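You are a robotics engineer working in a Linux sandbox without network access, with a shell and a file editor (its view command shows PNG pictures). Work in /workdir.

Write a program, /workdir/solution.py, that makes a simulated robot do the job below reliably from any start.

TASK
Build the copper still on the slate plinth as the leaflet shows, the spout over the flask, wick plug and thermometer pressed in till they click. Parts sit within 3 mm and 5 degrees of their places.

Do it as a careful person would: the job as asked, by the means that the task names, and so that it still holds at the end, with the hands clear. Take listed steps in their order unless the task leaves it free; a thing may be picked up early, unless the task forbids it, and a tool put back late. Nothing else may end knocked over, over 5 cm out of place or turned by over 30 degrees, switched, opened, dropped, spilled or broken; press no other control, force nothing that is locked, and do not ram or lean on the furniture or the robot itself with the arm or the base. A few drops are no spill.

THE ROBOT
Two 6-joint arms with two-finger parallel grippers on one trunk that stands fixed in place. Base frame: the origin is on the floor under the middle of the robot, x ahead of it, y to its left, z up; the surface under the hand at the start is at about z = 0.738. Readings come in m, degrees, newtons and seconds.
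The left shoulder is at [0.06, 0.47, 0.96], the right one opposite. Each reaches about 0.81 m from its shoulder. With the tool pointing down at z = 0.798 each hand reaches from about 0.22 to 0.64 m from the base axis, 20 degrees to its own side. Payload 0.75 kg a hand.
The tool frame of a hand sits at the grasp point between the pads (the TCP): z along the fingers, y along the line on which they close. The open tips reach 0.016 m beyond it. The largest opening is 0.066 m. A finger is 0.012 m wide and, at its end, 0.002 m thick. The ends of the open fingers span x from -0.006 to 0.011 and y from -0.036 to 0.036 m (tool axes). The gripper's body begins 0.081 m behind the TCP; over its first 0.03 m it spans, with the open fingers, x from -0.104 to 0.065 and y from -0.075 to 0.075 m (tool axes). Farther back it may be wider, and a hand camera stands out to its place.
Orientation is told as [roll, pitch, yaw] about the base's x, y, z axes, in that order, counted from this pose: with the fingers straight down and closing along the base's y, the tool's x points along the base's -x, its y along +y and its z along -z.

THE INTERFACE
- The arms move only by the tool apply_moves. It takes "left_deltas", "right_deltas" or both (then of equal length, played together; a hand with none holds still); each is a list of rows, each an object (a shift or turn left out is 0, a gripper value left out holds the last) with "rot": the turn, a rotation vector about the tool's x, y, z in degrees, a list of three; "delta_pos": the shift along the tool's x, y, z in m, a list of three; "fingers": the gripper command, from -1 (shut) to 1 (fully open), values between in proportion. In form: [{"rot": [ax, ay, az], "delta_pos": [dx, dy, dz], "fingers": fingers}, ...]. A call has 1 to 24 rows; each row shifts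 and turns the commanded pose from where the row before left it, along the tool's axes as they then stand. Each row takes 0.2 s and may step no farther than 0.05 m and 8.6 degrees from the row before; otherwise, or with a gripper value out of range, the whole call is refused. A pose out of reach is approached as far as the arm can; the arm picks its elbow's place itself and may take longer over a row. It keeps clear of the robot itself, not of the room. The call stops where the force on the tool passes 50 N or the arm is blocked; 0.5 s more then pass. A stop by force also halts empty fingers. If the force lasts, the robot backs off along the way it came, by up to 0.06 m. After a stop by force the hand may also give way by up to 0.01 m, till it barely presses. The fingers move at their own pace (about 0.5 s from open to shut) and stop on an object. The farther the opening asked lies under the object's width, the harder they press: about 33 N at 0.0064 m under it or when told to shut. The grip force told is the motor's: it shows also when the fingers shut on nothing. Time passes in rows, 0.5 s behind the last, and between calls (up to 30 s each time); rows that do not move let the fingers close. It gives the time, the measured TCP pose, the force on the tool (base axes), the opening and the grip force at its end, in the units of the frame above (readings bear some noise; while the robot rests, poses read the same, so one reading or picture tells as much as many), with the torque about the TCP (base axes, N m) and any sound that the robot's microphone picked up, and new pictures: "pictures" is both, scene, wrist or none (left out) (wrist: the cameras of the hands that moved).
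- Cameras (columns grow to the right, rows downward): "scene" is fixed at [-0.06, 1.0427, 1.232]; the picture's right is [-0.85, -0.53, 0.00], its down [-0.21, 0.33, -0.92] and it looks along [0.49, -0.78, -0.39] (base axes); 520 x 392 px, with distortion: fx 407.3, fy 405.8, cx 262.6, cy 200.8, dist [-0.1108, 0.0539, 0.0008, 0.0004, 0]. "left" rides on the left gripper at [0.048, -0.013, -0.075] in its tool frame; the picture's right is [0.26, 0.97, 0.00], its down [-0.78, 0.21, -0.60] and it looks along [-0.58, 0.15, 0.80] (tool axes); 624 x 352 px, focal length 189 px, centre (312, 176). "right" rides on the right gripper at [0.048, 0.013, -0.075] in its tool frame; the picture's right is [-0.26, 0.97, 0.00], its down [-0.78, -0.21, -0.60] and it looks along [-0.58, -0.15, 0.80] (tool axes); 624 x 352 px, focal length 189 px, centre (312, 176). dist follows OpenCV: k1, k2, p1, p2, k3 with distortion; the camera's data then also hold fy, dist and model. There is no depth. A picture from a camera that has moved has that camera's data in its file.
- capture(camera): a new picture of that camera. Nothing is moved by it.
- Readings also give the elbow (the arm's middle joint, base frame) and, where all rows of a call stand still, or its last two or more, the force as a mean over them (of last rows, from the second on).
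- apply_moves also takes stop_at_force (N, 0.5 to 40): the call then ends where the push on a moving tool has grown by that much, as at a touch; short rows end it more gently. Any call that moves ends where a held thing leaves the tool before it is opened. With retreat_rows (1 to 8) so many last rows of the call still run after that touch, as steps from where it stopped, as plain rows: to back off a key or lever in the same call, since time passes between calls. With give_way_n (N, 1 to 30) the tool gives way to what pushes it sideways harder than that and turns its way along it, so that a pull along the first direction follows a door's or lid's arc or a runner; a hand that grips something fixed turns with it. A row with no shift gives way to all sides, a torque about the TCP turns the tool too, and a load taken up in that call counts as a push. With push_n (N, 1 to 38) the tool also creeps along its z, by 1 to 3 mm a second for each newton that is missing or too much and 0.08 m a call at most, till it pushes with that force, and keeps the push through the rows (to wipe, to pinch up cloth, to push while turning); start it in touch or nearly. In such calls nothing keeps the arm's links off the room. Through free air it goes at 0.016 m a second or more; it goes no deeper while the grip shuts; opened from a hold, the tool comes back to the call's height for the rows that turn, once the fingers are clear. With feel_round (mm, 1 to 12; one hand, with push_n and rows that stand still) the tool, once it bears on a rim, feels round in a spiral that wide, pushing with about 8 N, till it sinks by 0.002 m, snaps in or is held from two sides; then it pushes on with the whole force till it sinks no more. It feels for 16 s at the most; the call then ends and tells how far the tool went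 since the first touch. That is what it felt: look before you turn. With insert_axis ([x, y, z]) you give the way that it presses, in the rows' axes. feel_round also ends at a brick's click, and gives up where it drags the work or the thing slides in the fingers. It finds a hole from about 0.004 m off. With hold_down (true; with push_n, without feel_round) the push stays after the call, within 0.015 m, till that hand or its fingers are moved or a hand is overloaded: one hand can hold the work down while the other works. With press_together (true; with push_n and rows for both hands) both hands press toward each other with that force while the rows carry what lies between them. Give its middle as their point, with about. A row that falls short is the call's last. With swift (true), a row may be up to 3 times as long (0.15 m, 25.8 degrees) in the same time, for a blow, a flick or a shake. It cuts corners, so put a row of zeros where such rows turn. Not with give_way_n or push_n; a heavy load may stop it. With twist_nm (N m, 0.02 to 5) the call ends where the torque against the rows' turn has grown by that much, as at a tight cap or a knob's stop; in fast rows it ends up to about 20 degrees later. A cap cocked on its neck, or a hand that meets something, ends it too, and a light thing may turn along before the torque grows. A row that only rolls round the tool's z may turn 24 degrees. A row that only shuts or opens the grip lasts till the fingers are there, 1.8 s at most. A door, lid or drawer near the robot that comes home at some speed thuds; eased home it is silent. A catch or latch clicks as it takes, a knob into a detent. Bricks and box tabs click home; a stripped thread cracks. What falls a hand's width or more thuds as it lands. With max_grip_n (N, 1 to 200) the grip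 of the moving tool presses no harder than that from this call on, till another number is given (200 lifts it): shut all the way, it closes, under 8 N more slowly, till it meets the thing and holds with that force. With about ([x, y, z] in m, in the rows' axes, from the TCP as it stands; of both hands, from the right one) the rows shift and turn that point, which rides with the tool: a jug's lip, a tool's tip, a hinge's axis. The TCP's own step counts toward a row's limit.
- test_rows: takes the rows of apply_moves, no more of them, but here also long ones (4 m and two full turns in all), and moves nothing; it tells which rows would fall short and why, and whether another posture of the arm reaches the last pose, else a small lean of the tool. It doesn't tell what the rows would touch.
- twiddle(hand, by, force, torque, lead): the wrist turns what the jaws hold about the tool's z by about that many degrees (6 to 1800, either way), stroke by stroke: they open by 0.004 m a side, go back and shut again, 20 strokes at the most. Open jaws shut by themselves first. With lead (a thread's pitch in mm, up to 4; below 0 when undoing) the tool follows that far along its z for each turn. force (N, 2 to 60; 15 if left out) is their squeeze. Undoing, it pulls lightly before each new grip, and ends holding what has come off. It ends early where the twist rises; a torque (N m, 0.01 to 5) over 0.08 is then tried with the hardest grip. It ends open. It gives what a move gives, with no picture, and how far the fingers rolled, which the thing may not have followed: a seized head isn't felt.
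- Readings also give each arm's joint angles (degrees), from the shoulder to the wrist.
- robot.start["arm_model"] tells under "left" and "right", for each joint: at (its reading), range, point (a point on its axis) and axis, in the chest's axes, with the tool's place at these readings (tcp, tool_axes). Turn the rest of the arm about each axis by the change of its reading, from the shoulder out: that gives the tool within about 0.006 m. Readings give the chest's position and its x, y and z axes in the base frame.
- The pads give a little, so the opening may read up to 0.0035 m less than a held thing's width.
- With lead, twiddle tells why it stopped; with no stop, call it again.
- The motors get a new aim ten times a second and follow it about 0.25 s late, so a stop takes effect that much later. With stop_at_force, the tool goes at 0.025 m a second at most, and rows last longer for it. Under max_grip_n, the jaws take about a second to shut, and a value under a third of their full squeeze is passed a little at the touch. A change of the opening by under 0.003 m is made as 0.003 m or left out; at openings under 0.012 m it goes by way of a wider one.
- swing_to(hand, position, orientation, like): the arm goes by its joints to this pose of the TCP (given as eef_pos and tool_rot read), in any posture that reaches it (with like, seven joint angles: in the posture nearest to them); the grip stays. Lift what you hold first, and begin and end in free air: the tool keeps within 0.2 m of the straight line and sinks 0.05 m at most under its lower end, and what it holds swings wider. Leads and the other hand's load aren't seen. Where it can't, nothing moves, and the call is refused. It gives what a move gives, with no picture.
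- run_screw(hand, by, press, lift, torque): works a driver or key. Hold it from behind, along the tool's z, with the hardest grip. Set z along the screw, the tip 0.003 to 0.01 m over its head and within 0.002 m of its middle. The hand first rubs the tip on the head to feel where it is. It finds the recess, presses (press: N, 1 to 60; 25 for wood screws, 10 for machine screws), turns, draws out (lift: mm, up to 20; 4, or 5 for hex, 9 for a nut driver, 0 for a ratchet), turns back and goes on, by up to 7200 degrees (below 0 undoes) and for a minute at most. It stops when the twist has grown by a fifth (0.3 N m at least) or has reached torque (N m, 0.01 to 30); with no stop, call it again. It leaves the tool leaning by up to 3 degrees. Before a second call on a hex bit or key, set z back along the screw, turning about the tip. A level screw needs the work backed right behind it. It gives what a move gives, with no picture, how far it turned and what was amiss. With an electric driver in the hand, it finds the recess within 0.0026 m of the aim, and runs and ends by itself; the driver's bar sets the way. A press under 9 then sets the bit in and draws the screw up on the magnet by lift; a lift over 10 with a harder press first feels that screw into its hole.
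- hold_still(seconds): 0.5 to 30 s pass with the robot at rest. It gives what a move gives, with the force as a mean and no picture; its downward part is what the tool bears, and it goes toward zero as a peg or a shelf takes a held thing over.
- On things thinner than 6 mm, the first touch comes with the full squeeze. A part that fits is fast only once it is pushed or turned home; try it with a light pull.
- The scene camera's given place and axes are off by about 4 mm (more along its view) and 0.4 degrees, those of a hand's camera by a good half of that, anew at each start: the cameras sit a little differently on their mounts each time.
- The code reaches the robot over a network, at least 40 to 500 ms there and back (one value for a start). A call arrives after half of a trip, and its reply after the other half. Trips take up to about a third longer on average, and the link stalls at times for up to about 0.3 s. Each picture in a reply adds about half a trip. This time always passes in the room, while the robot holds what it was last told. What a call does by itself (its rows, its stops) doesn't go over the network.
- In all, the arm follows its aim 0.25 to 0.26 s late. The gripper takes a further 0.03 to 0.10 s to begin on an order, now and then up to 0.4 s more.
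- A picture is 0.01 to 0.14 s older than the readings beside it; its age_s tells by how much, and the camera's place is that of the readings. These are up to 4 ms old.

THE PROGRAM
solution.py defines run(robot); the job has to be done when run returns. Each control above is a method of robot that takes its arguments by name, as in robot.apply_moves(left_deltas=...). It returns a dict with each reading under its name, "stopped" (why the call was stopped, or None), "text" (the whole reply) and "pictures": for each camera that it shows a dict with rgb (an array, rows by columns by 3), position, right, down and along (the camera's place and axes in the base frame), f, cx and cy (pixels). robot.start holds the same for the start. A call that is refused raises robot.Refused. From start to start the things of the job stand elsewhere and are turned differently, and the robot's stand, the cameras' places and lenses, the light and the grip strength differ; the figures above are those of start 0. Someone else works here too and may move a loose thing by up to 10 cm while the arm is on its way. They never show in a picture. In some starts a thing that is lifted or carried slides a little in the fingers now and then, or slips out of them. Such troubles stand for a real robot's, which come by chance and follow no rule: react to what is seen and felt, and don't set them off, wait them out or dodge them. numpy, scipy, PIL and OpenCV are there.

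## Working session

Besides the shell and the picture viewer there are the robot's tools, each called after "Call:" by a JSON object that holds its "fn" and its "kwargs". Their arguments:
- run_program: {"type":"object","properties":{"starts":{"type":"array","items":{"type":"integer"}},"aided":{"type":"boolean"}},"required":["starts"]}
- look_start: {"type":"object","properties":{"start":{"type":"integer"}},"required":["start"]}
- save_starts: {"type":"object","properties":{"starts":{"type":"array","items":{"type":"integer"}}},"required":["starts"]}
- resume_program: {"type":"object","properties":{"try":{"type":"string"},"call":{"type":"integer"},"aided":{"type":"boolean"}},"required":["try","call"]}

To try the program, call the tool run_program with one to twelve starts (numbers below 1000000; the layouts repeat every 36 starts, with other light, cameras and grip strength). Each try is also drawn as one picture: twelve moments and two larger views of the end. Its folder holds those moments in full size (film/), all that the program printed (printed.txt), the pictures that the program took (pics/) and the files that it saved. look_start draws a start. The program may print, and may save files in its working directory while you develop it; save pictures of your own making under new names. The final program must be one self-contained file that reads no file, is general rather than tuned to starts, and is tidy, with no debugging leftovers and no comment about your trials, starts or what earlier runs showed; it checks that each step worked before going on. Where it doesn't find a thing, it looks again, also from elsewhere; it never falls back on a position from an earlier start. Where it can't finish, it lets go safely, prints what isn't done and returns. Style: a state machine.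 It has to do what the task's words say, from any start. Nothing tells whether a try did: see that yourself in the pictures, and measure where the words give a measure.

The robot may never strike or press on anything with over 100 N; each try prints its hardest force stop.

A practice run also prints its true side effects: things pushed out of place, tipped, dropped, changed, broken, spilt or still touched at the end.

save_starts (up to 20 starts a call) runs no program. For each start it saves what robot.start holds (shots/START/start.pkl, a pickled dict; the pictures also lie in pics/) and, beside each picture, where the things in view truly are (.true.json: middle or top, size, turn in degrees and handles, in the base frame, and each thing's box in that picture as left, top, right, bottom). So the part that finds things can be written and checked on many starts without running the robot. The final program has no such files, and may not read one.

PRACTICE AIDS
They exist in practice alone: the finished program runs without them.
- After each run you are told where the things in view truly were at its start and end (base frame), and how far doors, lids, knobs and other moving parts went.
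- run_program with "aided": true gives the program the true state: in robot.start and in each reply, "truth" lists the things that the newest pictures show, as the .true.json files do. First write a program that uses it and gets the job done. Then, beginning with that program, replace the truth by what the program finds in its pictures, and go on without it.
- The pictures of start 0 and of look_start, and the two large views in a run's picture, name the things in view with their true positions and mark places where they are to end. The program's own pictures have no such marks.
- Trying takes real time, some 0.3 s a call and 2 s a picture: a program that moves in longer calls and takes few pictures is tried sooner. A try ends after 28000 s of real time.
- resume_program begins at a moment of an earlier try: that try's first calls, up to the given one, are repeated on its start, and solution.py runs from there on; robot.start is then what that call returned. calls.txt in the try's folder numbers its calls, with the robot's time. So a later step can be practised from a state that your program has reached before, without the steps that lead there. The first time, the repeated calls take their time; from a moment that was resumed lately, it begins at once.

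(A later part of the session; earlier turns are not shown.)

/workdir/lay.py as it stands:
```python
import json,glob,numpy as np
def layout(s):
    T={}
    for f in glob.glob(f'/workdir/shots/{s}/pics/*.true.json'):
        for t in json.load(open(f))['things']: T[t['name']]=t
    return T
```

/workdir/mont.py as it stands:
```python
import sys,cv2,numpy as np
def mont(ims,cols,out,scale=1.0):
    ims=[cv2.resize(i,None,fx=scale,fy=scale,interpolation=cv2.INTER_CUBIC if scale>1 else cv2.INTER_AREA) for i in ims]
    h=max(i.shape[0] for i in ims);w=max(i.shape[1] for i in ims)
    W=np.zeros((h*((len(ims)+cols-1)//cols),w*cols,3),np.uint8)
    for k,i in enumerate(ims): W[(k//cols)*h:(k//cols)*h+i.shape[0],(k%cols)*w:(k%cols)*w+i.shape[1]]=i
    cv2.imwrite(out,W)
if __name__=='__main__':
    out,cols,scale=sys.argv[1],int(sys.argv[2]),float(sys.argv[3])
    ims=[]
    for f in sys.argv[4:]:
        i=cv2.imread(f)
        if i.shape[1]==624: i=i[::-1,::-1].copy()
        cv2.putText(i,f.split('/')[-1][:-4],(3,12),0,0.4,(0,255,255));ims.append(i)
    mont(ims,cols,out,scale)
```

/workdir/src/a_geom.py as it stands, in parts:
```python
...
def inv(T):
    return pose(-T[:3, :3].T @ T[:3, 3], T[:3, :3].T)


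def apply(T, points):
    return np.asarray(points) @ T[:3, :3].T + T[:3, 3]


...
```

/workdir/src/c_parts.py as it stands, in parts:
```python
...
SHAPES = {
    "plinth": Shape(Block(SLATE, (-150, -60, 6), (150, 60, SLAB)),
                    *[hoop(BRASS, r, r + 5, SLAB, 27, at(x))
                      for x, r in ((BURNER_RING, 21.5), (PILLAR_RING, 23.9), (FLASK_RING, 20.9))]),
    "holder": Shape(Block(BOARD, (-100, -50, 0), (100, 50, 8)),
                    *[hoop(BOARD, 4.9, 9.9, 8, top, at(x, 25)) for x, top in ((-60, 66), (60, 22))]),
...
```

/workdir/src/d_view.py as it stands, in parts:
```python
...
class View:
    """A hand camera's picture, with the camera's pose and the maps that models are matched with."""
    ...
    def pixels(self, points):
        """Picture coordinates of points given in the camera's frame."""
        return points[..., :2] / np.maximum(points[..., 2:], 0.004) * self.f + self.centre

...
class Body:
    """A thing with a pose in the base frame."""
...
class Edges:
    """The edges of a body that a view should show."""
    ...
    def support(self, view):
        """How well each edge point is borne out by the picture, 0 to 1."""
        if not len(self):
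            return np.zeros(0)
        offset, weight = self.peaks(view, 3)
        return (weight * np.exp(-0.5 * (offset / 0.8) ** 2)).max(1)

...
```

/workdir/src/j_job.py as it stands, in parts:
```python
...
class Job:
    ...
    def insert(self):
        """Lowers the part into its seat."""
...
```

```bash
cd /workdir && cat src/j_job.py exp/truth.py exp/devrun.py dev.py
```

```text
# ---------------------------------------------------------------- the job

SURVEY = [(0.27, 0.43, 0), (0.43, 0.41, 12), (0.45, 0.22, 18), (0.28, 0.22, 0), (0.29, 0.02, 12), (0.45, 0.04, 36)]


class Job:
    """The state machine. Each state is a method that gives the next one."""

    def __init__(self, robot):
        self.world = World(robot)
        self.step = self.leg = self.spin = None
        self.attempts = {step.name: 0 for step in STEPS}

    def run(self, state):
        while state:
            try:
                state = state()
            except Trouble as trouble:
                print("trouble:", trouble)
                state = self.recover

    @property
    def part(self):
        return self.world.things[self.step.name]

    # Getting about.

    def space(self, arm, *partner_at):
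        world = self.world
        return Space(world, arm, arm.opening, world.bodies(arm.load), arm.load, [world.other(arm).angles, *partner_at])

    def go(self, arm, angles):
        arm.travel(self.space(arm).route(angles))

    def park(self, arm):
        if np.abs(arm.angles - REST).max() > 8:
            self.go(arm, REST)

    def watch(self, arm, point, partner_goal):
        """Takes the arm to where its camera shows the point; False if there is no such place."""
        world, partner = self.world, self.world.other(arm)
        space = self.space(arm, partner_goal)
        screens = [b for b in space.bodies if b.shape.distance(apply(inv(b.T), point[None]), 1.0)[0] > 0.035]
        middles, radii = space.partner[:, :3], space.partner[:, 3]
        for tried, (q, eye) in enumerate(viewpoints(world, arm, space, point, point - partner.camera.T[:3, 3])):
            sight = np.linspace(eye, point, 20)[:17]
            aside = unit(np.cross(UP, point - eye)) * 0.015
            if tried > 150 or hidden(eye, point + np.array([-aside, 0 * aside, aside]), screens).any():
                continue
            if (cdist(sight, middles) - radii).min() > 0.004:
                try:
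                    route = space.route(q)
                except Trouble:
                    continue
                arm.travel(route)
                return True
        return False

    # The states.

    def survey(self):
        """Measures the cameras' mounts and looks over the table."""
        world = self.world
        for arm in world.arms:
            arm.grip(WIDEST)
            world.measure_mount(arm)
            arm.follow([REST])
        return self.choose

    def choose(self):
        """Picks the next step of the leaflet and plans the part's way."""
        self.step = next((step for step in STEPS if not self.world.things[step.name].built), None)
        if self.step is None:
            return self.finish
        self.attempts[self.step.name] += 1
        if self.attempts[self.step.name] > 6:
            return self.finish
        self.leg = plan(self.world, self.step)
        return self.approach

    def approach(self):
        """Goes over the part and sees that it is still there."""
        world, part, arm = self.world, self.part, self.leg.arm
        self.park(world.other(arm))
        arm.grip(open_for(self.step))
        planned = part.body.middle
        self.go(arm, arm.solve_near(shifted(part.T @ self.leg.grip, pick_rise(self.step) * UP), self.leg.pick))
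        if not world.look(arm, {part: scatter(8, 1, 0.3, 10)})[1].get(part):
            raise Trouble(f"the {part.name} is not where it was")
        return self.grasp if np.linalg.norm(part.body.middle - planned) < 0.008 else self.choose

    def grasp(self):
        """Brings the open fingers down round the part and shuts them."""
        world, step, part, arm = self.world, self.step, self.part, self.leg.arm
        pad, near = pad_point(step), (pick_rise(step) - 0.016) * UP
        arm.line(shifted(part.T @ self.leg.grip, near))
        world.look(arm)
        arm.settle(shifted(part.T @ self.leg.grip, near), pad, 0.8, 2.0, 1.2)
        arm.line(shifted(part.T @ self.leg.grip, 0.002 * UP), pace=0.3)
        arm.settle(part.T @ self.leg.grip, pad, 1.0, 0.9, 1.0)
        arm.grip(0.0)
        if not -5.5 < arm.opening / MM - step.width < 2.5:
            raise Trouble(f"the fingers missed the {part.name}")
        world.take(arm, part, pad)
        return self.lift

    def lift(self):
        """Lifts the part and sees how it sits in the fingers."""
        arm = self.leg.arm
        arm.line(shifted(arm.T, pick_rise(self.step) * UP))
        self.world.look(arm)
        return self.carry

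    def goal(self, gap=0.0):
        """The tool's pose that holds the part so many mm over its goal."""
        T = seat_pose(self.world, self.step) if self.leg.final else self.leg.goal
        return shifted(T @ self.spin @ inv(self.part.local), gap * MM * UP)

    def carry(self):
        """Takes the part over its goal."""
        step, leg, arm = self.step, self.leg, self.leg.arm
        goal, rise = (seat_pose(self.world, step), seat_rise(step)) if leg.final else (leg.goal, pick_rise(step))
        self.spin, leg.place = plan_carry(self.world, step, arm, goal, rise)
        self.go(arm, arm.solve_near(self.goal(rise / MM), leg.place))
        self.world.look(arm)
        return self.align if leg.final else self.set_down

    def foot(self):
        """The point of the held part that has to meet its seat, in the tool frame."""
        return apply(self.part.local, [0, 0, 0.042 if self.step.name == "pipe" else 0])

    def align(self):
        """Lines the part up just over its seat, with both cameras."""
        world, step, arm = self.world, self.step, self.leg.arm
        helper = world.other(arm)
        rim = apply(self.goal(step.depth + 3), self.foot())
        eyes = [arm, helper] if self.watch(helper, rim, self.leg.place) else [arm]
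        if helper in eyes:
            world.look(helper)
        for gap in [step.depth + step.over + 10] + [step.depth + 12] * (step.over > 10) + [step.depth + 3.5]:
            arm.line(self.goal(gap + 1), pace=0.3)
            arm.settle(self.goal(gap), self.foot(), 1.0)
            for eye in eyes:
                world.look(eye)
        for _ in range(3):
            before = arm.T
            arm.settle(self.goal(step.depth + 2.5), self.foot(), 0.5, 1.2, 0.3 if step.name == "pipe" else 0.7)
            if np.linalg.norm(arm.miss(before, apply(arm.T, self.foot()))[:3]) < 2 * MM:
                break
            for eye in eyes:
                world.look(eye)
        return self.insert

    def lower(self):
        """Lowers the held part till it bears on something; gives how far over its goal it then is (mm)."""
        arm, blocked = self.leg.arm, 0
        height = -arm.miss(self.goal(), apply(arm.T, self.foot()))[2] / MM
        while blocked < 2 and height > -9:
            down = min(max(height + 3, 4), 9) + 1.5 * blocked
            arm.line(self.goal(height - down), pace=0.15, learn=False)
            before, height = height, -arm.miss(self.goal(), apply(arm.T, self.foot()))[2] / MM
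            blocked = blocked + 1 if before - height < 0.4 * down else 0
        return height

    def insert(self):
        """Lowers the part into its seat."""
        step, arm = self.step, self.leg.arm
        height = self.lower()
        if height > (0.8 if step.clicks else 0.55) * step.depth:
            self.attempts[step.name] += 1
            if self.attempts[step.name] > 6:
                raise Trouble(f"the {step.name} does not go in")
            arm.line(self.goal(step.depth + step.over + 14))
            return self.align
        return self.press if step.clicks else self.release

    def press(self):
        """Presses the held part down till it clicks."""
        arm = self.leg.arm
        anchor, relaxed, start = arm.T, arm.aim - arm.q, arm.wrench[2]
        for _ in range(16):
            if "click" in arm.push(3.0, apply(arm.T, self.foot()), anchor) or arm.wrench[2] - start > 38:
                break
        arm.command([arm.q + relaxed], pace=0.4)
        return self.release

    def set_down(self):
        """Puts the part on the table, to grip it anew."""
        arm = self.leg.arm
        arm.line(self.goal(6), pace=0.3)
        arm.settle(self.goal(4), self.foot(), 2.0)
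        self.lower()
        return self.release

    def release(self):
        """Lets go, draws the fingers up and sees where the part sits."""
        world, step, part, arm = self.world, self.step, self.part, self.leg.arm
        arm.command([arm.q + arm.lead.mean(0)], pace=0.3)
        arm.grip(open_for(step))
        world.leave(arm, world.things[step.base] if self.leg.final else world.table)
        world.loosen(part, scatter(0.8, 1.5, 1.0, 0.5))
        arm.line(shifted(arm.T, pick_rise(step) * UP), pace=0.3)
        return self.check

    def check(self):
        """Sees that the part sits as it should."""
        world, step, part, arm = self.world, self.step, self.part, self.leg.arm
        world.look(arm, {part: scatter(4, 5)})
        if not self.leg.final:
            return self.choose
        if np.abs(world.other(arm).angles - REST).max() > 8:
            world.look(world.other(arm), {part: scatter(4, 5)})
        seat = seat_pose(world, step)
        off = (part.T[:3, 3] - seat[:3, 3]) / MM
        part.built = np.linalg.norm(off) < 3.5 and angle_between(part.T[:3, 2], UP) < 4
        self.park(world.other(arm))
        return self.choose

    def recover(self):
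        return None

    def finish(self):
        """Takes the hands clear and tells what is left undone."""
        for arm in self.world.arms:
            self.park(arm)
        missing = [step.name for step in STEPS if not self.world.things[step.name].built]
        print("Not done: " + ", ".join(missing) if missing else "The still is built.")
        return None


def run(robot):
    job = Job(robot)
    job.run(job.survey)


NAME={'slate plinth':'plinth','brass burner':'burner','black stove ring':'stove','copper boiler':'boiler','brass sieve':'sieve','copper column':'column','onion dome':'dome','wooden pillar':'pillar','copper cooler':'cooler','cooling coil':'coil','receiving flask':'flask','swan neck pipe':'pipe','wick plug':'wick','round thermometer':'thermometer','pipe holder':'holder','leaflet':'leaflet'}
def true_pose(t):
    n=NAME[t['name']]; c=np.array(t['centre'],float); R=rot(2,t['yaw'])
    if t['tilt']>8:
        R=R@rot(1,t['tilt']); return pose(c-R[:,2]*t['size'][2]/2,R)
    c[2]-=t['size'][2]/2
    if n=='cooler': c-=R[:,0]*0.0225
    if n=='pipe': c-=R[:,0]*0.0595
    return pose(c,R)
def true_poses(things):
    P={NAME[t['name']]:true_pose(t) for t in things if t['name'] in NAME}
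    return P
def full_layout(s):
    import glob,json
    P={}
    for k in (s%36,s%36+36,s%36+72,s):
        for f in glob.glob(f'/workdir/shots/{k}/pics/*.true.json'): P.update(true_poses(json.load(open(f))['things']))
    z=P['plinth'][2,3]
    if 'holder' not in P: P['holder']=P['pipe']@at(59.5,-25,-12)
    return P


# ======================= development wrapper
import pickle, time, os, json, traceback
np.set_printoptions(precision=1, suppress=True, linewidth=170)
DEV=dict(aided=True, resume=None, stop=None)
#DEVOPTS

def overlay(view, bodies, k=2):
    im=cv2.resize((255*(view.rgb[:,:,::-1]/255.)**.75).astype(np.uint8),None,fx=k,fy=k,interpolation=cv2.INTER_CUBIC)
    for b in bodies:
        e=Edges(view,b,[o for o in bodies if o is not b]); s=e.support(view)
        for (x,y),q in zip((e.uv+.5)*k-.5,s): cv2.circle(im,(int(round(x)),int(round(y))),0,(255,255,0) if q>.4 else (255,0,255),-1)
    return im[::-1,::-1].copy()

class Logged:
    def __init__(s, robot):
        s.r=robot; s.start=robot.start; s.Refused=robot.Refused; s.log=[]; s.n=0; s.truth={}; s.fresh={}; s.pic=None; s.t=0
        s.see(robot.start)
    def see(s,r):
        if r.get('truth'):
            s.fresh=true_poses(r['truth']); s.truth.update(s.fresh); s.raw=r['truth']
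    def __getattr__(s, name):
        if name.startswith('__'): raise AttributeError(name)
        def f(**k):
            try: r=getattr(s.r,name)(**k)
            except s.Refused as e: print('  REFUSED',name,str(e)[:300]); raise
            s.n+=1; s.t=r.get('time_s',s.t)
            if name=='capture': s.see(r); s.pic=r['pictures'][k['camera']]
            if r.get('stopped') or 'out of reach' in r['text']: print('  STOPPED',s.n,r.get('stopped'),[l for l in r['text'].split('\n') if 'reach' in l])
            snd=[l for l in r['text'].split('\n') if 'sound' in l.lower() or 'heard' in l.lower() or 'click' in l.lower() or 'thud' in l.lower()]
            if snd: print('  SOUND',s.n,snd)
            s.log.append((s.n,name,k,{a:b for a,b in r.items() if a!='pictures'})); return r
        return f

LOOKS=[]; NOTES=[]
def _note(self,thing,m): NOTES.append((thing.name,None if m is None else (round(m.support,2),m.count,round(m.surprise))))
World.note=_note
_look=World.look
def look(self,arm,slack=None):
    NOTES.clear(); t0=time.process_time(); view,seen=_look(self,arm,slack); R=self.robot; t1=time.process_time()
    LOOKS.append(dict(n=R.n,hand=arm.hand,pic=R.pic,camera=view.camera,clear=(view.clear>0),bodies={b.name:b.T for b in self.bodies()},truth=dict(R.fresh),raw=getattr(R,'raw',None),state=STATE[0],q=[a.q for a in self.arms],opening=[a.opening for a in self.arms],tools=[a.T for a in self.arms]))
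    LOOKS[-1]['clear']=np.packbits(LOOKS[-1]['clear'])
    j=JOB[0]; focus=[j.step.name,j.step.base] if j.step else []
    o=' '.join(f'{n[:4]}{m}' for n,m in NOTES if n in focus or (m and m[0]<.3 and m[1]>50))
    if j.step and j.step.name in R.fresh:
        ref='plinth' if STATE[0] in('approach','grasp','lift') else j.step.base
        if ref in R.truth:
            e=(j.part.T[:3,3]-self.things[ref].T[:3,3])-(R.truth[j.step.name][:3,3]-R.truth[ref][:3,3]); o+=f' | err vs {ref[:4]} {e*1e3}'
        o+=f" tilt {angle_between(j.part.T[:3,2],UP):.1f}/{[t['tilt'] for t in R.raw if NAME.get(t['name'])==j.step.name]}"
    print(f'   look {R.n} {arm.hand[0]} {t1-t0:.1f}s',o.replace(', ',','))
    return view,seen
World.look=look
_settle=Arm.settle
def settle(self,goal,point,*a):
    n=self.robot.n; r=_settle(self,goal,point,*a); m=self.miss(goal,apply(self.T,point)); print(f'   settle {self.robot.n-n}x',m[:3]*1e3,np.degrees(m[3:])); return r
Arm.settle=settle
_line=Arm.line
def line(self,goal,pace=.5,learn=True):
    _line(self,goal,pace,learn)
    if not learn: m=self.miss(goal,self.T[:3,3]); print(f'   line {self.robot.n} miss',m[:3]*1e3,np.degrees(m[3:]),'lead',self.aim-self.q,'F',self.wrench[:3])
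Arm.line=line
_push=Arm.push
def push(self,force,point,anchor):
    r=_push(self,force,point,anchor); m=self.miss(anchor,point); tau=-joint_jacobian(self.shoulder,self.angles,self.T[:3,3]).T@self.wrench/math.radians(1)
    print(f'   push {self.robot.n}',m[:3]*1e3,np.degrees(m[3:]),'lead',self.aim-self.q,'tau',tau,'F',self.wrench[:3]); return r
Arm.push=push
_lower=Job.lower
def lower(self):
    h=_lower(self); print(f'   lowered to {h:.1f}'); return h
Job.lower=lower
_travel=Arm.travel
def travel(self,route):
    _travel(self,route); print(f'   travel {self.hand[0]} {len(route)} ->',np.round(self.angles),'off',self.angles-route[-1])
Arm.travel=travel
STATE=['']; JOB=[None]

def aided_survey(self):
    world=self.world; R=world.robot
    for arm in world.arms:
        arm.grip(WIDEST); print('mount',world.measure_mount(arm),(arm.camera.local-MOUNT[arm.hand])[:3,3]*1e3); arm.follow([REST])
    z=np.median([T[2,3] for n,T in R.truth.items() if T[2,2]>.9 and n!='pipe'])
    world.table.local[2,3]=z; world.P[world.table.index,world.table.index]=scatter(0,0,height=1)
    def sync():
        for n,T in R.truth.items():
            if not world.things[n].known:
                T=T.copy()
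                if T[2,2]>.9 and n!='pipe': T[2,3]=world.table.T[2,3]
                world.put(world.things[n],T,scatter(1,.15,.3,1) if T[2,2]>.9 else scatter(1,6,1))
    sync()
    for arm in world.arms:
        s=1 if arm.hand=='left' else -1
        for x,y,p in SURVEY[::-1]:
            g=np.array([x,s*y,.965]); arm.follow([arm.solve_near(pose(g,rot(2,heading(g-arm.shoulder))@rot(1,180-p)),REST)])
            view=world.picture(arm); sync(); pl=world.things['plinth']
            if pl.known and np.sqrt(np.trace(world.doubt(pl,arm.camera,pl.body.middle)[:3,:3]))>.008:
                bs=world.bodies(); Es=[Edges(view,b,[o for o in bs if o is not b],cell=4) for b in bs]; E=Es[0]
                E.points=np.vstack([e.points for e in Es]); E.normal=np.vstack([e.normal for e in Es]); piv=arm.T[:3,3]
                H=-arm.camera.jacobian(piv); S=H@world.P@H.T+scatter(1,.1)
                st=max((search(view,E,S,piv,20) for _ in range(3)),key=lambda st:scan(view,E,st[None],piv,1.2)[0]); world.update(H,S+scatter(2,.4),st)
            world.look(arm)
        arm.follow([REST]); print(arm.hand,'errors',arm.errors[:12],arm.errors[12:]*1e3)
    print('unknown',[n for n,t in world.things.items() if not t.known])
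    return self.choose
def run(robot):
    R=Logged(robot)
    if DEV['resume']:
        job,name,R.truth=pickle.load(open(DEV['resume'],'rb')); job.world.robot=R
        for a in job.world.arms: a.robot=R
        R.n=int(DEV['resume'].split('ck_')[1].split('_')[0])
    else: job=Job(R); name='survey'
    JOB[0]=job
    if DEV['aided']: Job.survey=aided_survey
    os.makedirs('ck',exist_ok=True); t0=time.time()
    try:
        state=getattr(job,name)
        while state:
            name=state.__name__.replace('aided_',''); STATE[0]=name
            print(f"{name} {job.step.name if job.step else ''} call {R.n} t={R.t:.0f} real={time.time()-t0:.0f}"+(f' {job.leg.arm.hand} final={job.leg.final} cost={job.leg.cost:.1f} q={np.round(job.leg.pick)}' if name=='approach' else ''))
            job.world.robot=None
            for a in job.world.arms: a.robot=None
            try: pickle.dump((job,name,R.truth),open(f'ck/ck_{R.n}_{name}.pkl','wb'))
            except Exception as e: print('no ck',e)
            job.world.robot=R
            for a in job.world.arms: a.robot=R
            if DEV['stop'] and job.step and (job.step.name,name)==tuple(DEV['stop']): break
            try: state=state()
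            except Trouble as t: print('TROUBLE',t); state=job.recover
    except Exception: print(traceback.format_exc())
    finally:
        pickle.dump(R.log,open('log.pkl','wb')); pickle.dump(LOOKS,open('looks.pkl','wb'))
# loads the program's pieces for offline work
import os; os.environ.setdefault('OMP_NUM_THREADS','1'); os.environ.setdefault('OPENBLAS_NUM_THREADS','1')
import pickle,json,glob,time,sys
for f in sorted(glob.glob('/workdir/src/[a-z]_*.py')): exec(compile(open(f).read(),f,'exec'))
exec(open('/workdir/exp/truth.py').read())
from mont import mont
from lay import layout
np.set_printoptions(precision=2,suppress=True,linewidth=170)
```

```bash
cd /workdir && cat mont.py && ls runs runs/013_start18 && python -c "
from dev import *
L=pickle.load(open('runs/013_start18/looks.pkl','rb'))
print([(l['n'],l['hand'][0],l['state']) for l in L])
for t in L[-1]['raw']: print(t)
"
```

```text
import sys,cv2,numpy as np
def mont(ims,cols,out,scale=1.0):
    ims=[cv2.resize(i,None,fx=scale,fy=scale,interpolation=cv2.INTER_CUBIC if scale>1 else cv2.INTER_AREA) for i in ims]
    h=max(i.shape[0] for i in ims);w=max(i.shape[1] for i in ims)
    W=np.zeros((h*((len(ims)+cols-1)//cols),w*cols,3),np.uint8)
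    for k,i in enumerate(ims): W[(k//cols)*h:(k//cols)*h+i.shape[0],(k%cols)*w:(k%cols)*w+i.shape[1]]=i
    cv2.imwrite(out,W)
if __name__=='__main__':
    out,cols,scale=sys.argv[1],int(sys.argv[2]),float(sys.argv[3])
    ims=[]
    for f in sys.argv[4:]:
        i=cv2.imread(f)
        if i.shape[1]==624: i=i[::-1,::-1].copy()
        cv2.putText(i,f.split('/')[-1][:-4],(3,12),0,0.4,(0,255,255));ims.append(i)
    mont(ims,cols,out,scale)
runs:
003_start2
004_start4
005_start4
007_start7
008_start27
009_start30
010_start30
011_start30
012_start30
013_start18

runs/013_start18:
calls.txt
ck
film
film.png
log.pkl
looks.pkl
pics
printed.txt
solution.py
[(9, 'l', 'survey'), (12, 'l', 'survey'), (15, 'l', 'survey'), (18, 'l', 'survey'), (21, 'l', 'survey'), (24, 'l', 'survey'), (28, 'r', 'survey'), (31, 'r', 'survey'), (34, 'r', 'survey'), (37, 'r', 'survey'), (40, 'r', 'survey'), (43, 'r', 'survey'), (47, 'r', 'approach'), (49, 'r', 'grasp'), (58, 'r', 'lift'), (60, 'r', 'carry'), (62, 'l', 'align'), (65, 'r', 'align'), (66, 'l', 'align'), (68, 'r', 'align'), (69, 'l', 'align'), (78, 'l', 'align'), (81, 'r', 'align'), (82, 'l', 'align'), (85, 'r', 'align'), (86, 'l', 'align'), (91, 'l', 'align'), (95, 'r', 'align'), (96, 'l', 'align'), (101, 'r', 'align'), (102, 'l', 'align'), (110, 'r', 'align'), (111, 'l', 'align'), (118, 'r', 'align'), (119, 'l', 'align'), (123, 'r', 'align'), (124, 'l', 'align'), (129, 'l', 'align'), (133, 'r', 'align'), (134, 'l', 'align'), (138, 'r', 'align'), (139, 'l', 'align'), (150, 'r', 'check'), (151, 'l', 'check'), (155, 'r', 'approach'), (157, 'r', 'grasp'), (165, 'r', 'lift'), (169, 'r', 'carry'), (171, 'l', 'align'), (174, 'r', 'align'), (175, 'l', 'align'), (179, 'r', 'align'), (180, 'l', 'align'), (189, 'r', 'check'), (190, 'l', 'check'),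 (194, 'r', 'approach'), (196, 'r', 'grasp'), (204, 'r', 'lift'), (206, 'r', 'carry'), (208, 'l', 'align'), (211, 'r', 'align'), (212, 'l', 'align'), (214, 'r', 'align'), (215, 'l', 'align'), (229, 'r', 'check'), (230, 'l', 'check'), (234, 'r', 'approach'), (236, 'r', 'grasp'), (244, 'r', 'lift'), (246, 'r', 'carry'), (248, 'l', 'align'), (253, 'r', 'align'), (254, 'l', 'align'), (257, 'r', 'align'), (258, 'l', 'align'), (266, 'r', 'check'), (267, 'l', 'check'), (271, 'r', 'approach'), (273, 'r', 'grasp'), (282, 'r', 'lift'), (284, 'r', 'carry'), (286, 'l', 'align'), (288, 'r', 'align'), (289, 'l', 'align'), (291, 'r', 'align'), (292, 'l', 'align'), (299, 'r', 'check'), (300, 'l', 'check'), (304, 'r', 'approach'), (306, 'r', 'grasp'), (314, 'r', 'lift'), (317, 'r', 'carry'), (319, 'l', 'align'), (322, 'r', 'align'), (323, 'l', 'align'), (327, 'r', 'align'), (328, 'l', 'align'), (335, 'r', 'check'), (336, 'l', 'check'), (341, 'r', 'approach'), (343, 'r', 'grasp'), (351, 'r', 'lift'), (355, 'r', 'carry'), (357, 'l', 'align'), (360, 'r', 'align'), (361, 'l', 'align'), (367, 'r', 'align'), (368, 'l', 'align'), (378, 'r', 'align'), (379, 'l', 'align'), (400, 'r', 'check'), (401, 'l', 'check')]
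{'name': 'slate plinth', 'centre': [0.422, -0.092, 0.762], 'size': [0.3, 0.12, 0.027], 'yaw': -89.0, 'tilt': 0, 'foot_top_z': [0.748, 0.775]}
{'name': 'brass burner', 'centre': [0.421, -0.007, 0.782], 'size': [0.042, 0.042, 0.028], 'yaw': 25.0, 'tilt': 0, 'foot_top_z': [0.768, 0.796]}
{'name': 'black stove ring', 'centre': [0.444, 0.13, 0.777], 'size': [0.06, 0.06, 0.058], 'yaw': -102.0, 'tilt': 0, 'foot_top_z': [0.748, 0.806]}
{'name': 'copper boiler', 'centre': [0.287, 0.166, 0.788], 'size': [0.084, 0.084, 0.08], 'yaw': -172.0, 'tilt': 0, 'foot_top_z': [0.748, 0.828]}
{'name': 'brass sieve', 'centre': [0.245, 0.052, 0.766], 'size': [0.045, 0.045, 0.035], 'yaw': -7.0, 'tilt': 0, 'foot_top_z': [0.748, 0.783]}
{'name': 'copper column', 'centre': [0.482, 0.218, 0.773], 'size': [0.052, 0.052, 0.05], 'yaw': -177.0, 'tilt': 0, 'foot_top_z': [0.748, 0.798]}
{'name': 'onion dome', 'centre': [0.245, 0.344, 0.78], 'size': [0.06, 0.06, 0.064], 'yaw': -85.0, 'tilt': 0, 'foot_top_z': [0.748, 0.812]}
{'name': 'wooden pillar', 'centre': [0.423, -0.127, 0.809], 'size': [0.052, 0.052, 0.082], 'yaw': -144.0, 'tilt': 0, 'foot_top_z': [0.768, 0.85]}
{'name': 'copper cooler', 'centre': [0.262, -0.467, 0.79], 'size': [0.106, 0.061, 0.083], 'yaw': 63.0, 'tilt': 0, 'foot_top_z': [0.748, 0.831]}
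{'name': 'cooling coil', 'centre': [0.237, -0.1, 0.795], 'size': [0.053, 0.053, 0.094], 'yaw': -105.0, 'tilt': 0, 'foot_top_z': [0.748, 0.842]}
{'name': 'receiving flask', 'centre': [0.425, -0.199, 0.799], 'size': [0.042, 0.042, 0.062], 'yaw': -66.0, 'tilt': 0, 'foot_top_z': [0.768, 0.83]}
{'name': 'swan neck pipe', 'centre': [0.432, -0.377, 0.801], 'size': [0.137, 0.018, 0.082], 'yaw': -90.0, 'tilt': 0, 'foot_top_z': [0.76, 0.842]}
{'name': 'wick plug', 'centre': [0.419, -0.008, 0.801], 'size': [0.019, 0.019, 0.026], 'yaw': 170.0, 'tilt': 180, 'foot_top_z': [0.788, 0.814]}
{'name': 'round thermometer', 'centre': [0.549, -0.167, 0.762], 'size': [0.032, 0.032, 0.027], 'yaw': 174.0, 'tilt': 0, 'foot_top_z': [0.748, 0.775]}
{'name': 'leaflet', 'centre': [0.643, 0.286, 0.881], 'size': [0.42, 0.193, 0.265], 'yaw': -84.0, 'tilt': 0, 'foot_top_z': [0.748, 1.013]}
{'name': 'knurled spindle', 'centre': [0.372, 0.438, 0.799], 'size': [0.026, 0.026, 0.085], 'yaw': -90.0, 'tilt': 0, 'foot_top_z': [0.756, 0.841]}
```

View /workdir/start0/pics/000_scene.png

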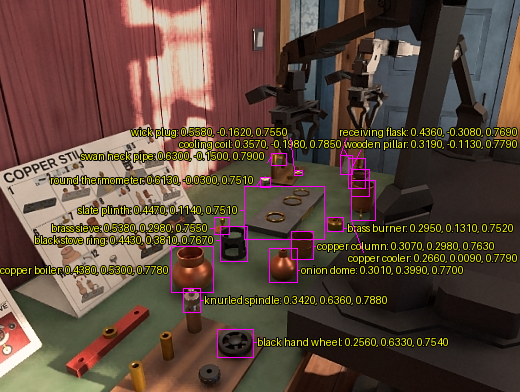

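```bash
cd /workdir && cat > ov.py <<'EOF'
from dev import *
def mkview(l):
    v=View(l['pic'],l['camera']); c=np.unpackbits(l['clear'])[:v.rgb.shape[0]*v.rgb.shape[1]].reshape(v.rgb.shape[:2])
    v.clear=np.minimum(cv2.distanceTransform(c,cv2.DIST_L2,3),99); v.ridges*= (v.clear>3)[...,None]
    return v
def bodies(l): return [Body(n,SHAPES[n],T) for n,T in l['bodies'].items()]
def crop(v,point,half=50,k=5,bs=(),gamma=.7,dots=True):
    uv=v.pixels(apply(inv(v.camera),point)); x,y=np.round(uv).astype(int)
    pad=cv2.copyMakeBorder(v.rgb,400,400,400,400,cv2.BORDER_CONSTANT)
    x=int(np.clip(x,-300,900)); y=int(np.clip(y,-300,650))
    im=pad[y+400-half:y+400+half,x+400-half:x+400+half]
    im=cv2.resize((255*(im[:,:,::-1]/255.)**gamma).astype(np.uint8),None,fx=k,fy=k,interpolation=cv2.INTER_CUBIC)
    if dots:
      for b in bs:
        e=Edges(v,b,[o for o in bs if o is not b]); s=e.support(v)
        for (a,c),q in zip((e.uv-[x-half,y-half]+.5)*k-.5,s): cv2.circle(im,(int(round(a)),int(round(c))),1 if k>3 else 0,(255,255,0) if q>.4 else (255,0,255),-1)
    return im[::-1,::-1].copy()
def label(im,t):
    cv2.putText(im,str(t),(3,14),0,.5,(0,255,255)); return im
if __name__=='__main__':
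    run,name,half,k=sys.argv[1],sys.argv[2],int(sys.argv[3]),int(sys.argv[4]); ns=[int(a) for a in sys.argv[5:] if a.isdigit()]
    L=pickle.load(open(glob.glob(f'runs/{run}*/looks.pkl')[0],'rb')); ims=[]
    for l in L:
        if l['n'] in ns:
            v=mkview(l); bs=bodies(l); p=[b for b in bs if b.name==name][0].middle
            if 'both' in sys.argv: ims.append(label(crop(v,p,half,k,bs,dots=False),l['n']))
            ims.append(label(crop(v,p,half,k,bs,dots='raw' not in sys.argv),l['n']))
    mont(ims,max(1,1600//(2*half*k)),'v/o.png')
EOF
python ov.py 013 wick 40 5 341 343 351 357 361 368 400 401 raw
```

```text
(no output)
```

View /workdir/v/o.png

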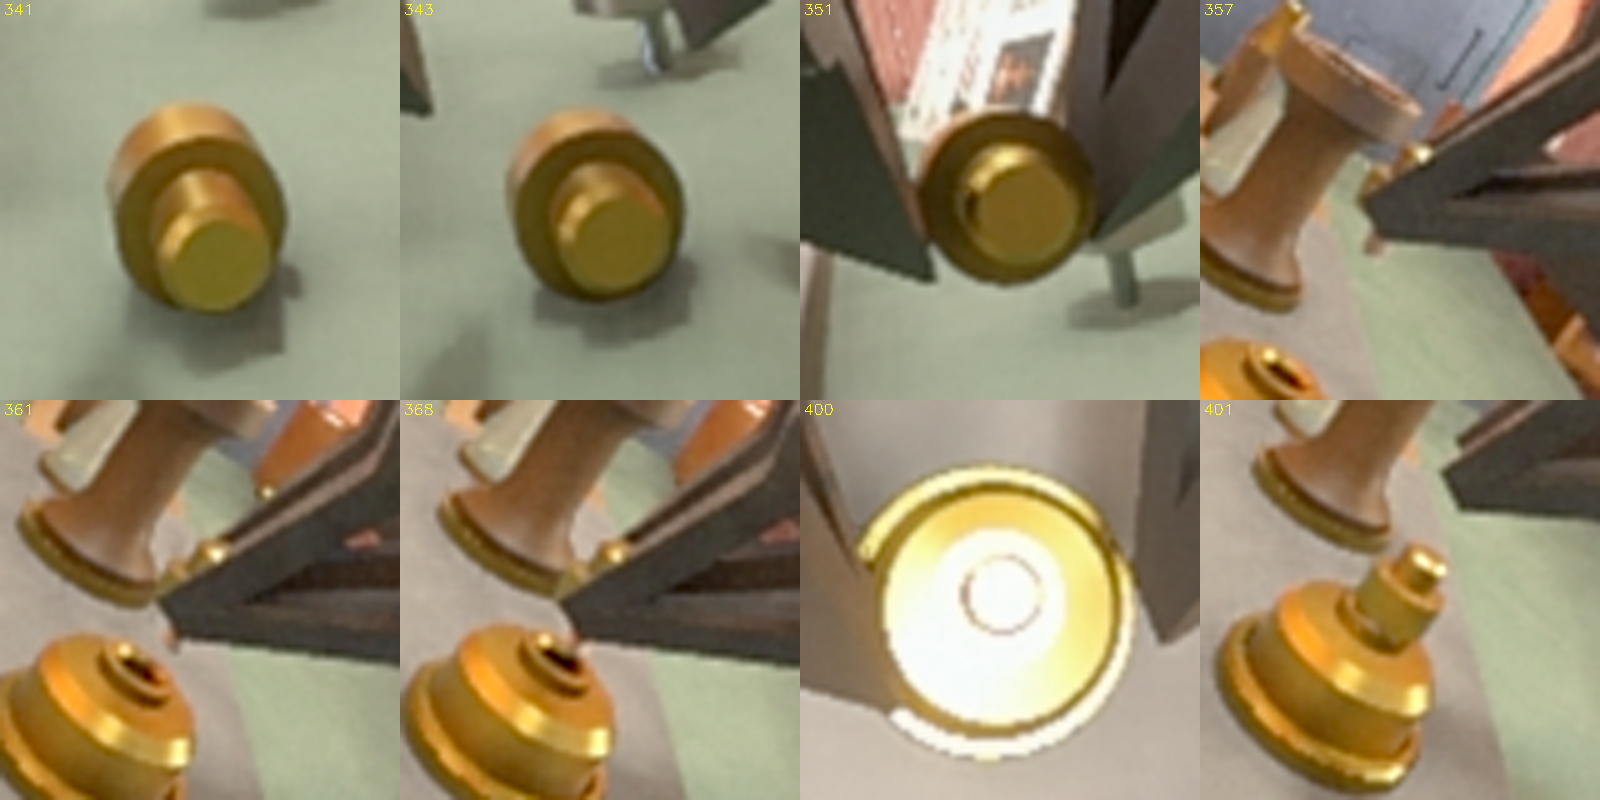

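```bash
cd /workdir && python - <<'EOF'
from ov import *
L=pickle.load(open('runs/013_start18/looks.pkl','rb')); ims=[]
for l in L:
    if l['n'] in (62,65,151,190):
        v=mkview(l); bs=bodies(l); p=[b for b in bs if b.name=='plinth'][0].middle
        im=cv2.resize((255*(v.rgb[:,:,::-1]/255.)**.7).astype(np.uint8),None,fx=1.4,fy=1.4,interpolation=cv2.INTER_CUBIC)[::-1,::-1].copy()
        ims.append(label(im,l['n']))
mont(ims,2,'v/o.png')
EOF
python ov.py 013 flask 36 5 155 165 171 180 190 267 both; cp v/o.png v/o2.png; python - <<'EOF'
import sys; sys.path.insert(0,'/workdir')
from ov import *
L=pickle.load(open('/workdir/runs/013_start18/looks.pkl','rb')); ims=[]
for l in L:
    if l['n'] in (62,65,151,190):
        v=mkview(l)
        im=cv2.resize((255*(v.rgb[:,:,::-1]/255.)**.7).astype(np.uint8),None,fx=1.4,fy=1.4,interpolation=cv2.INTER_CUBIC)[::-1,::-1].copy()
        ims.append(label(im,l['n']))
mont(ims,2,'/workdir/v/o.png')
EOF
```

```text
(no output)
```

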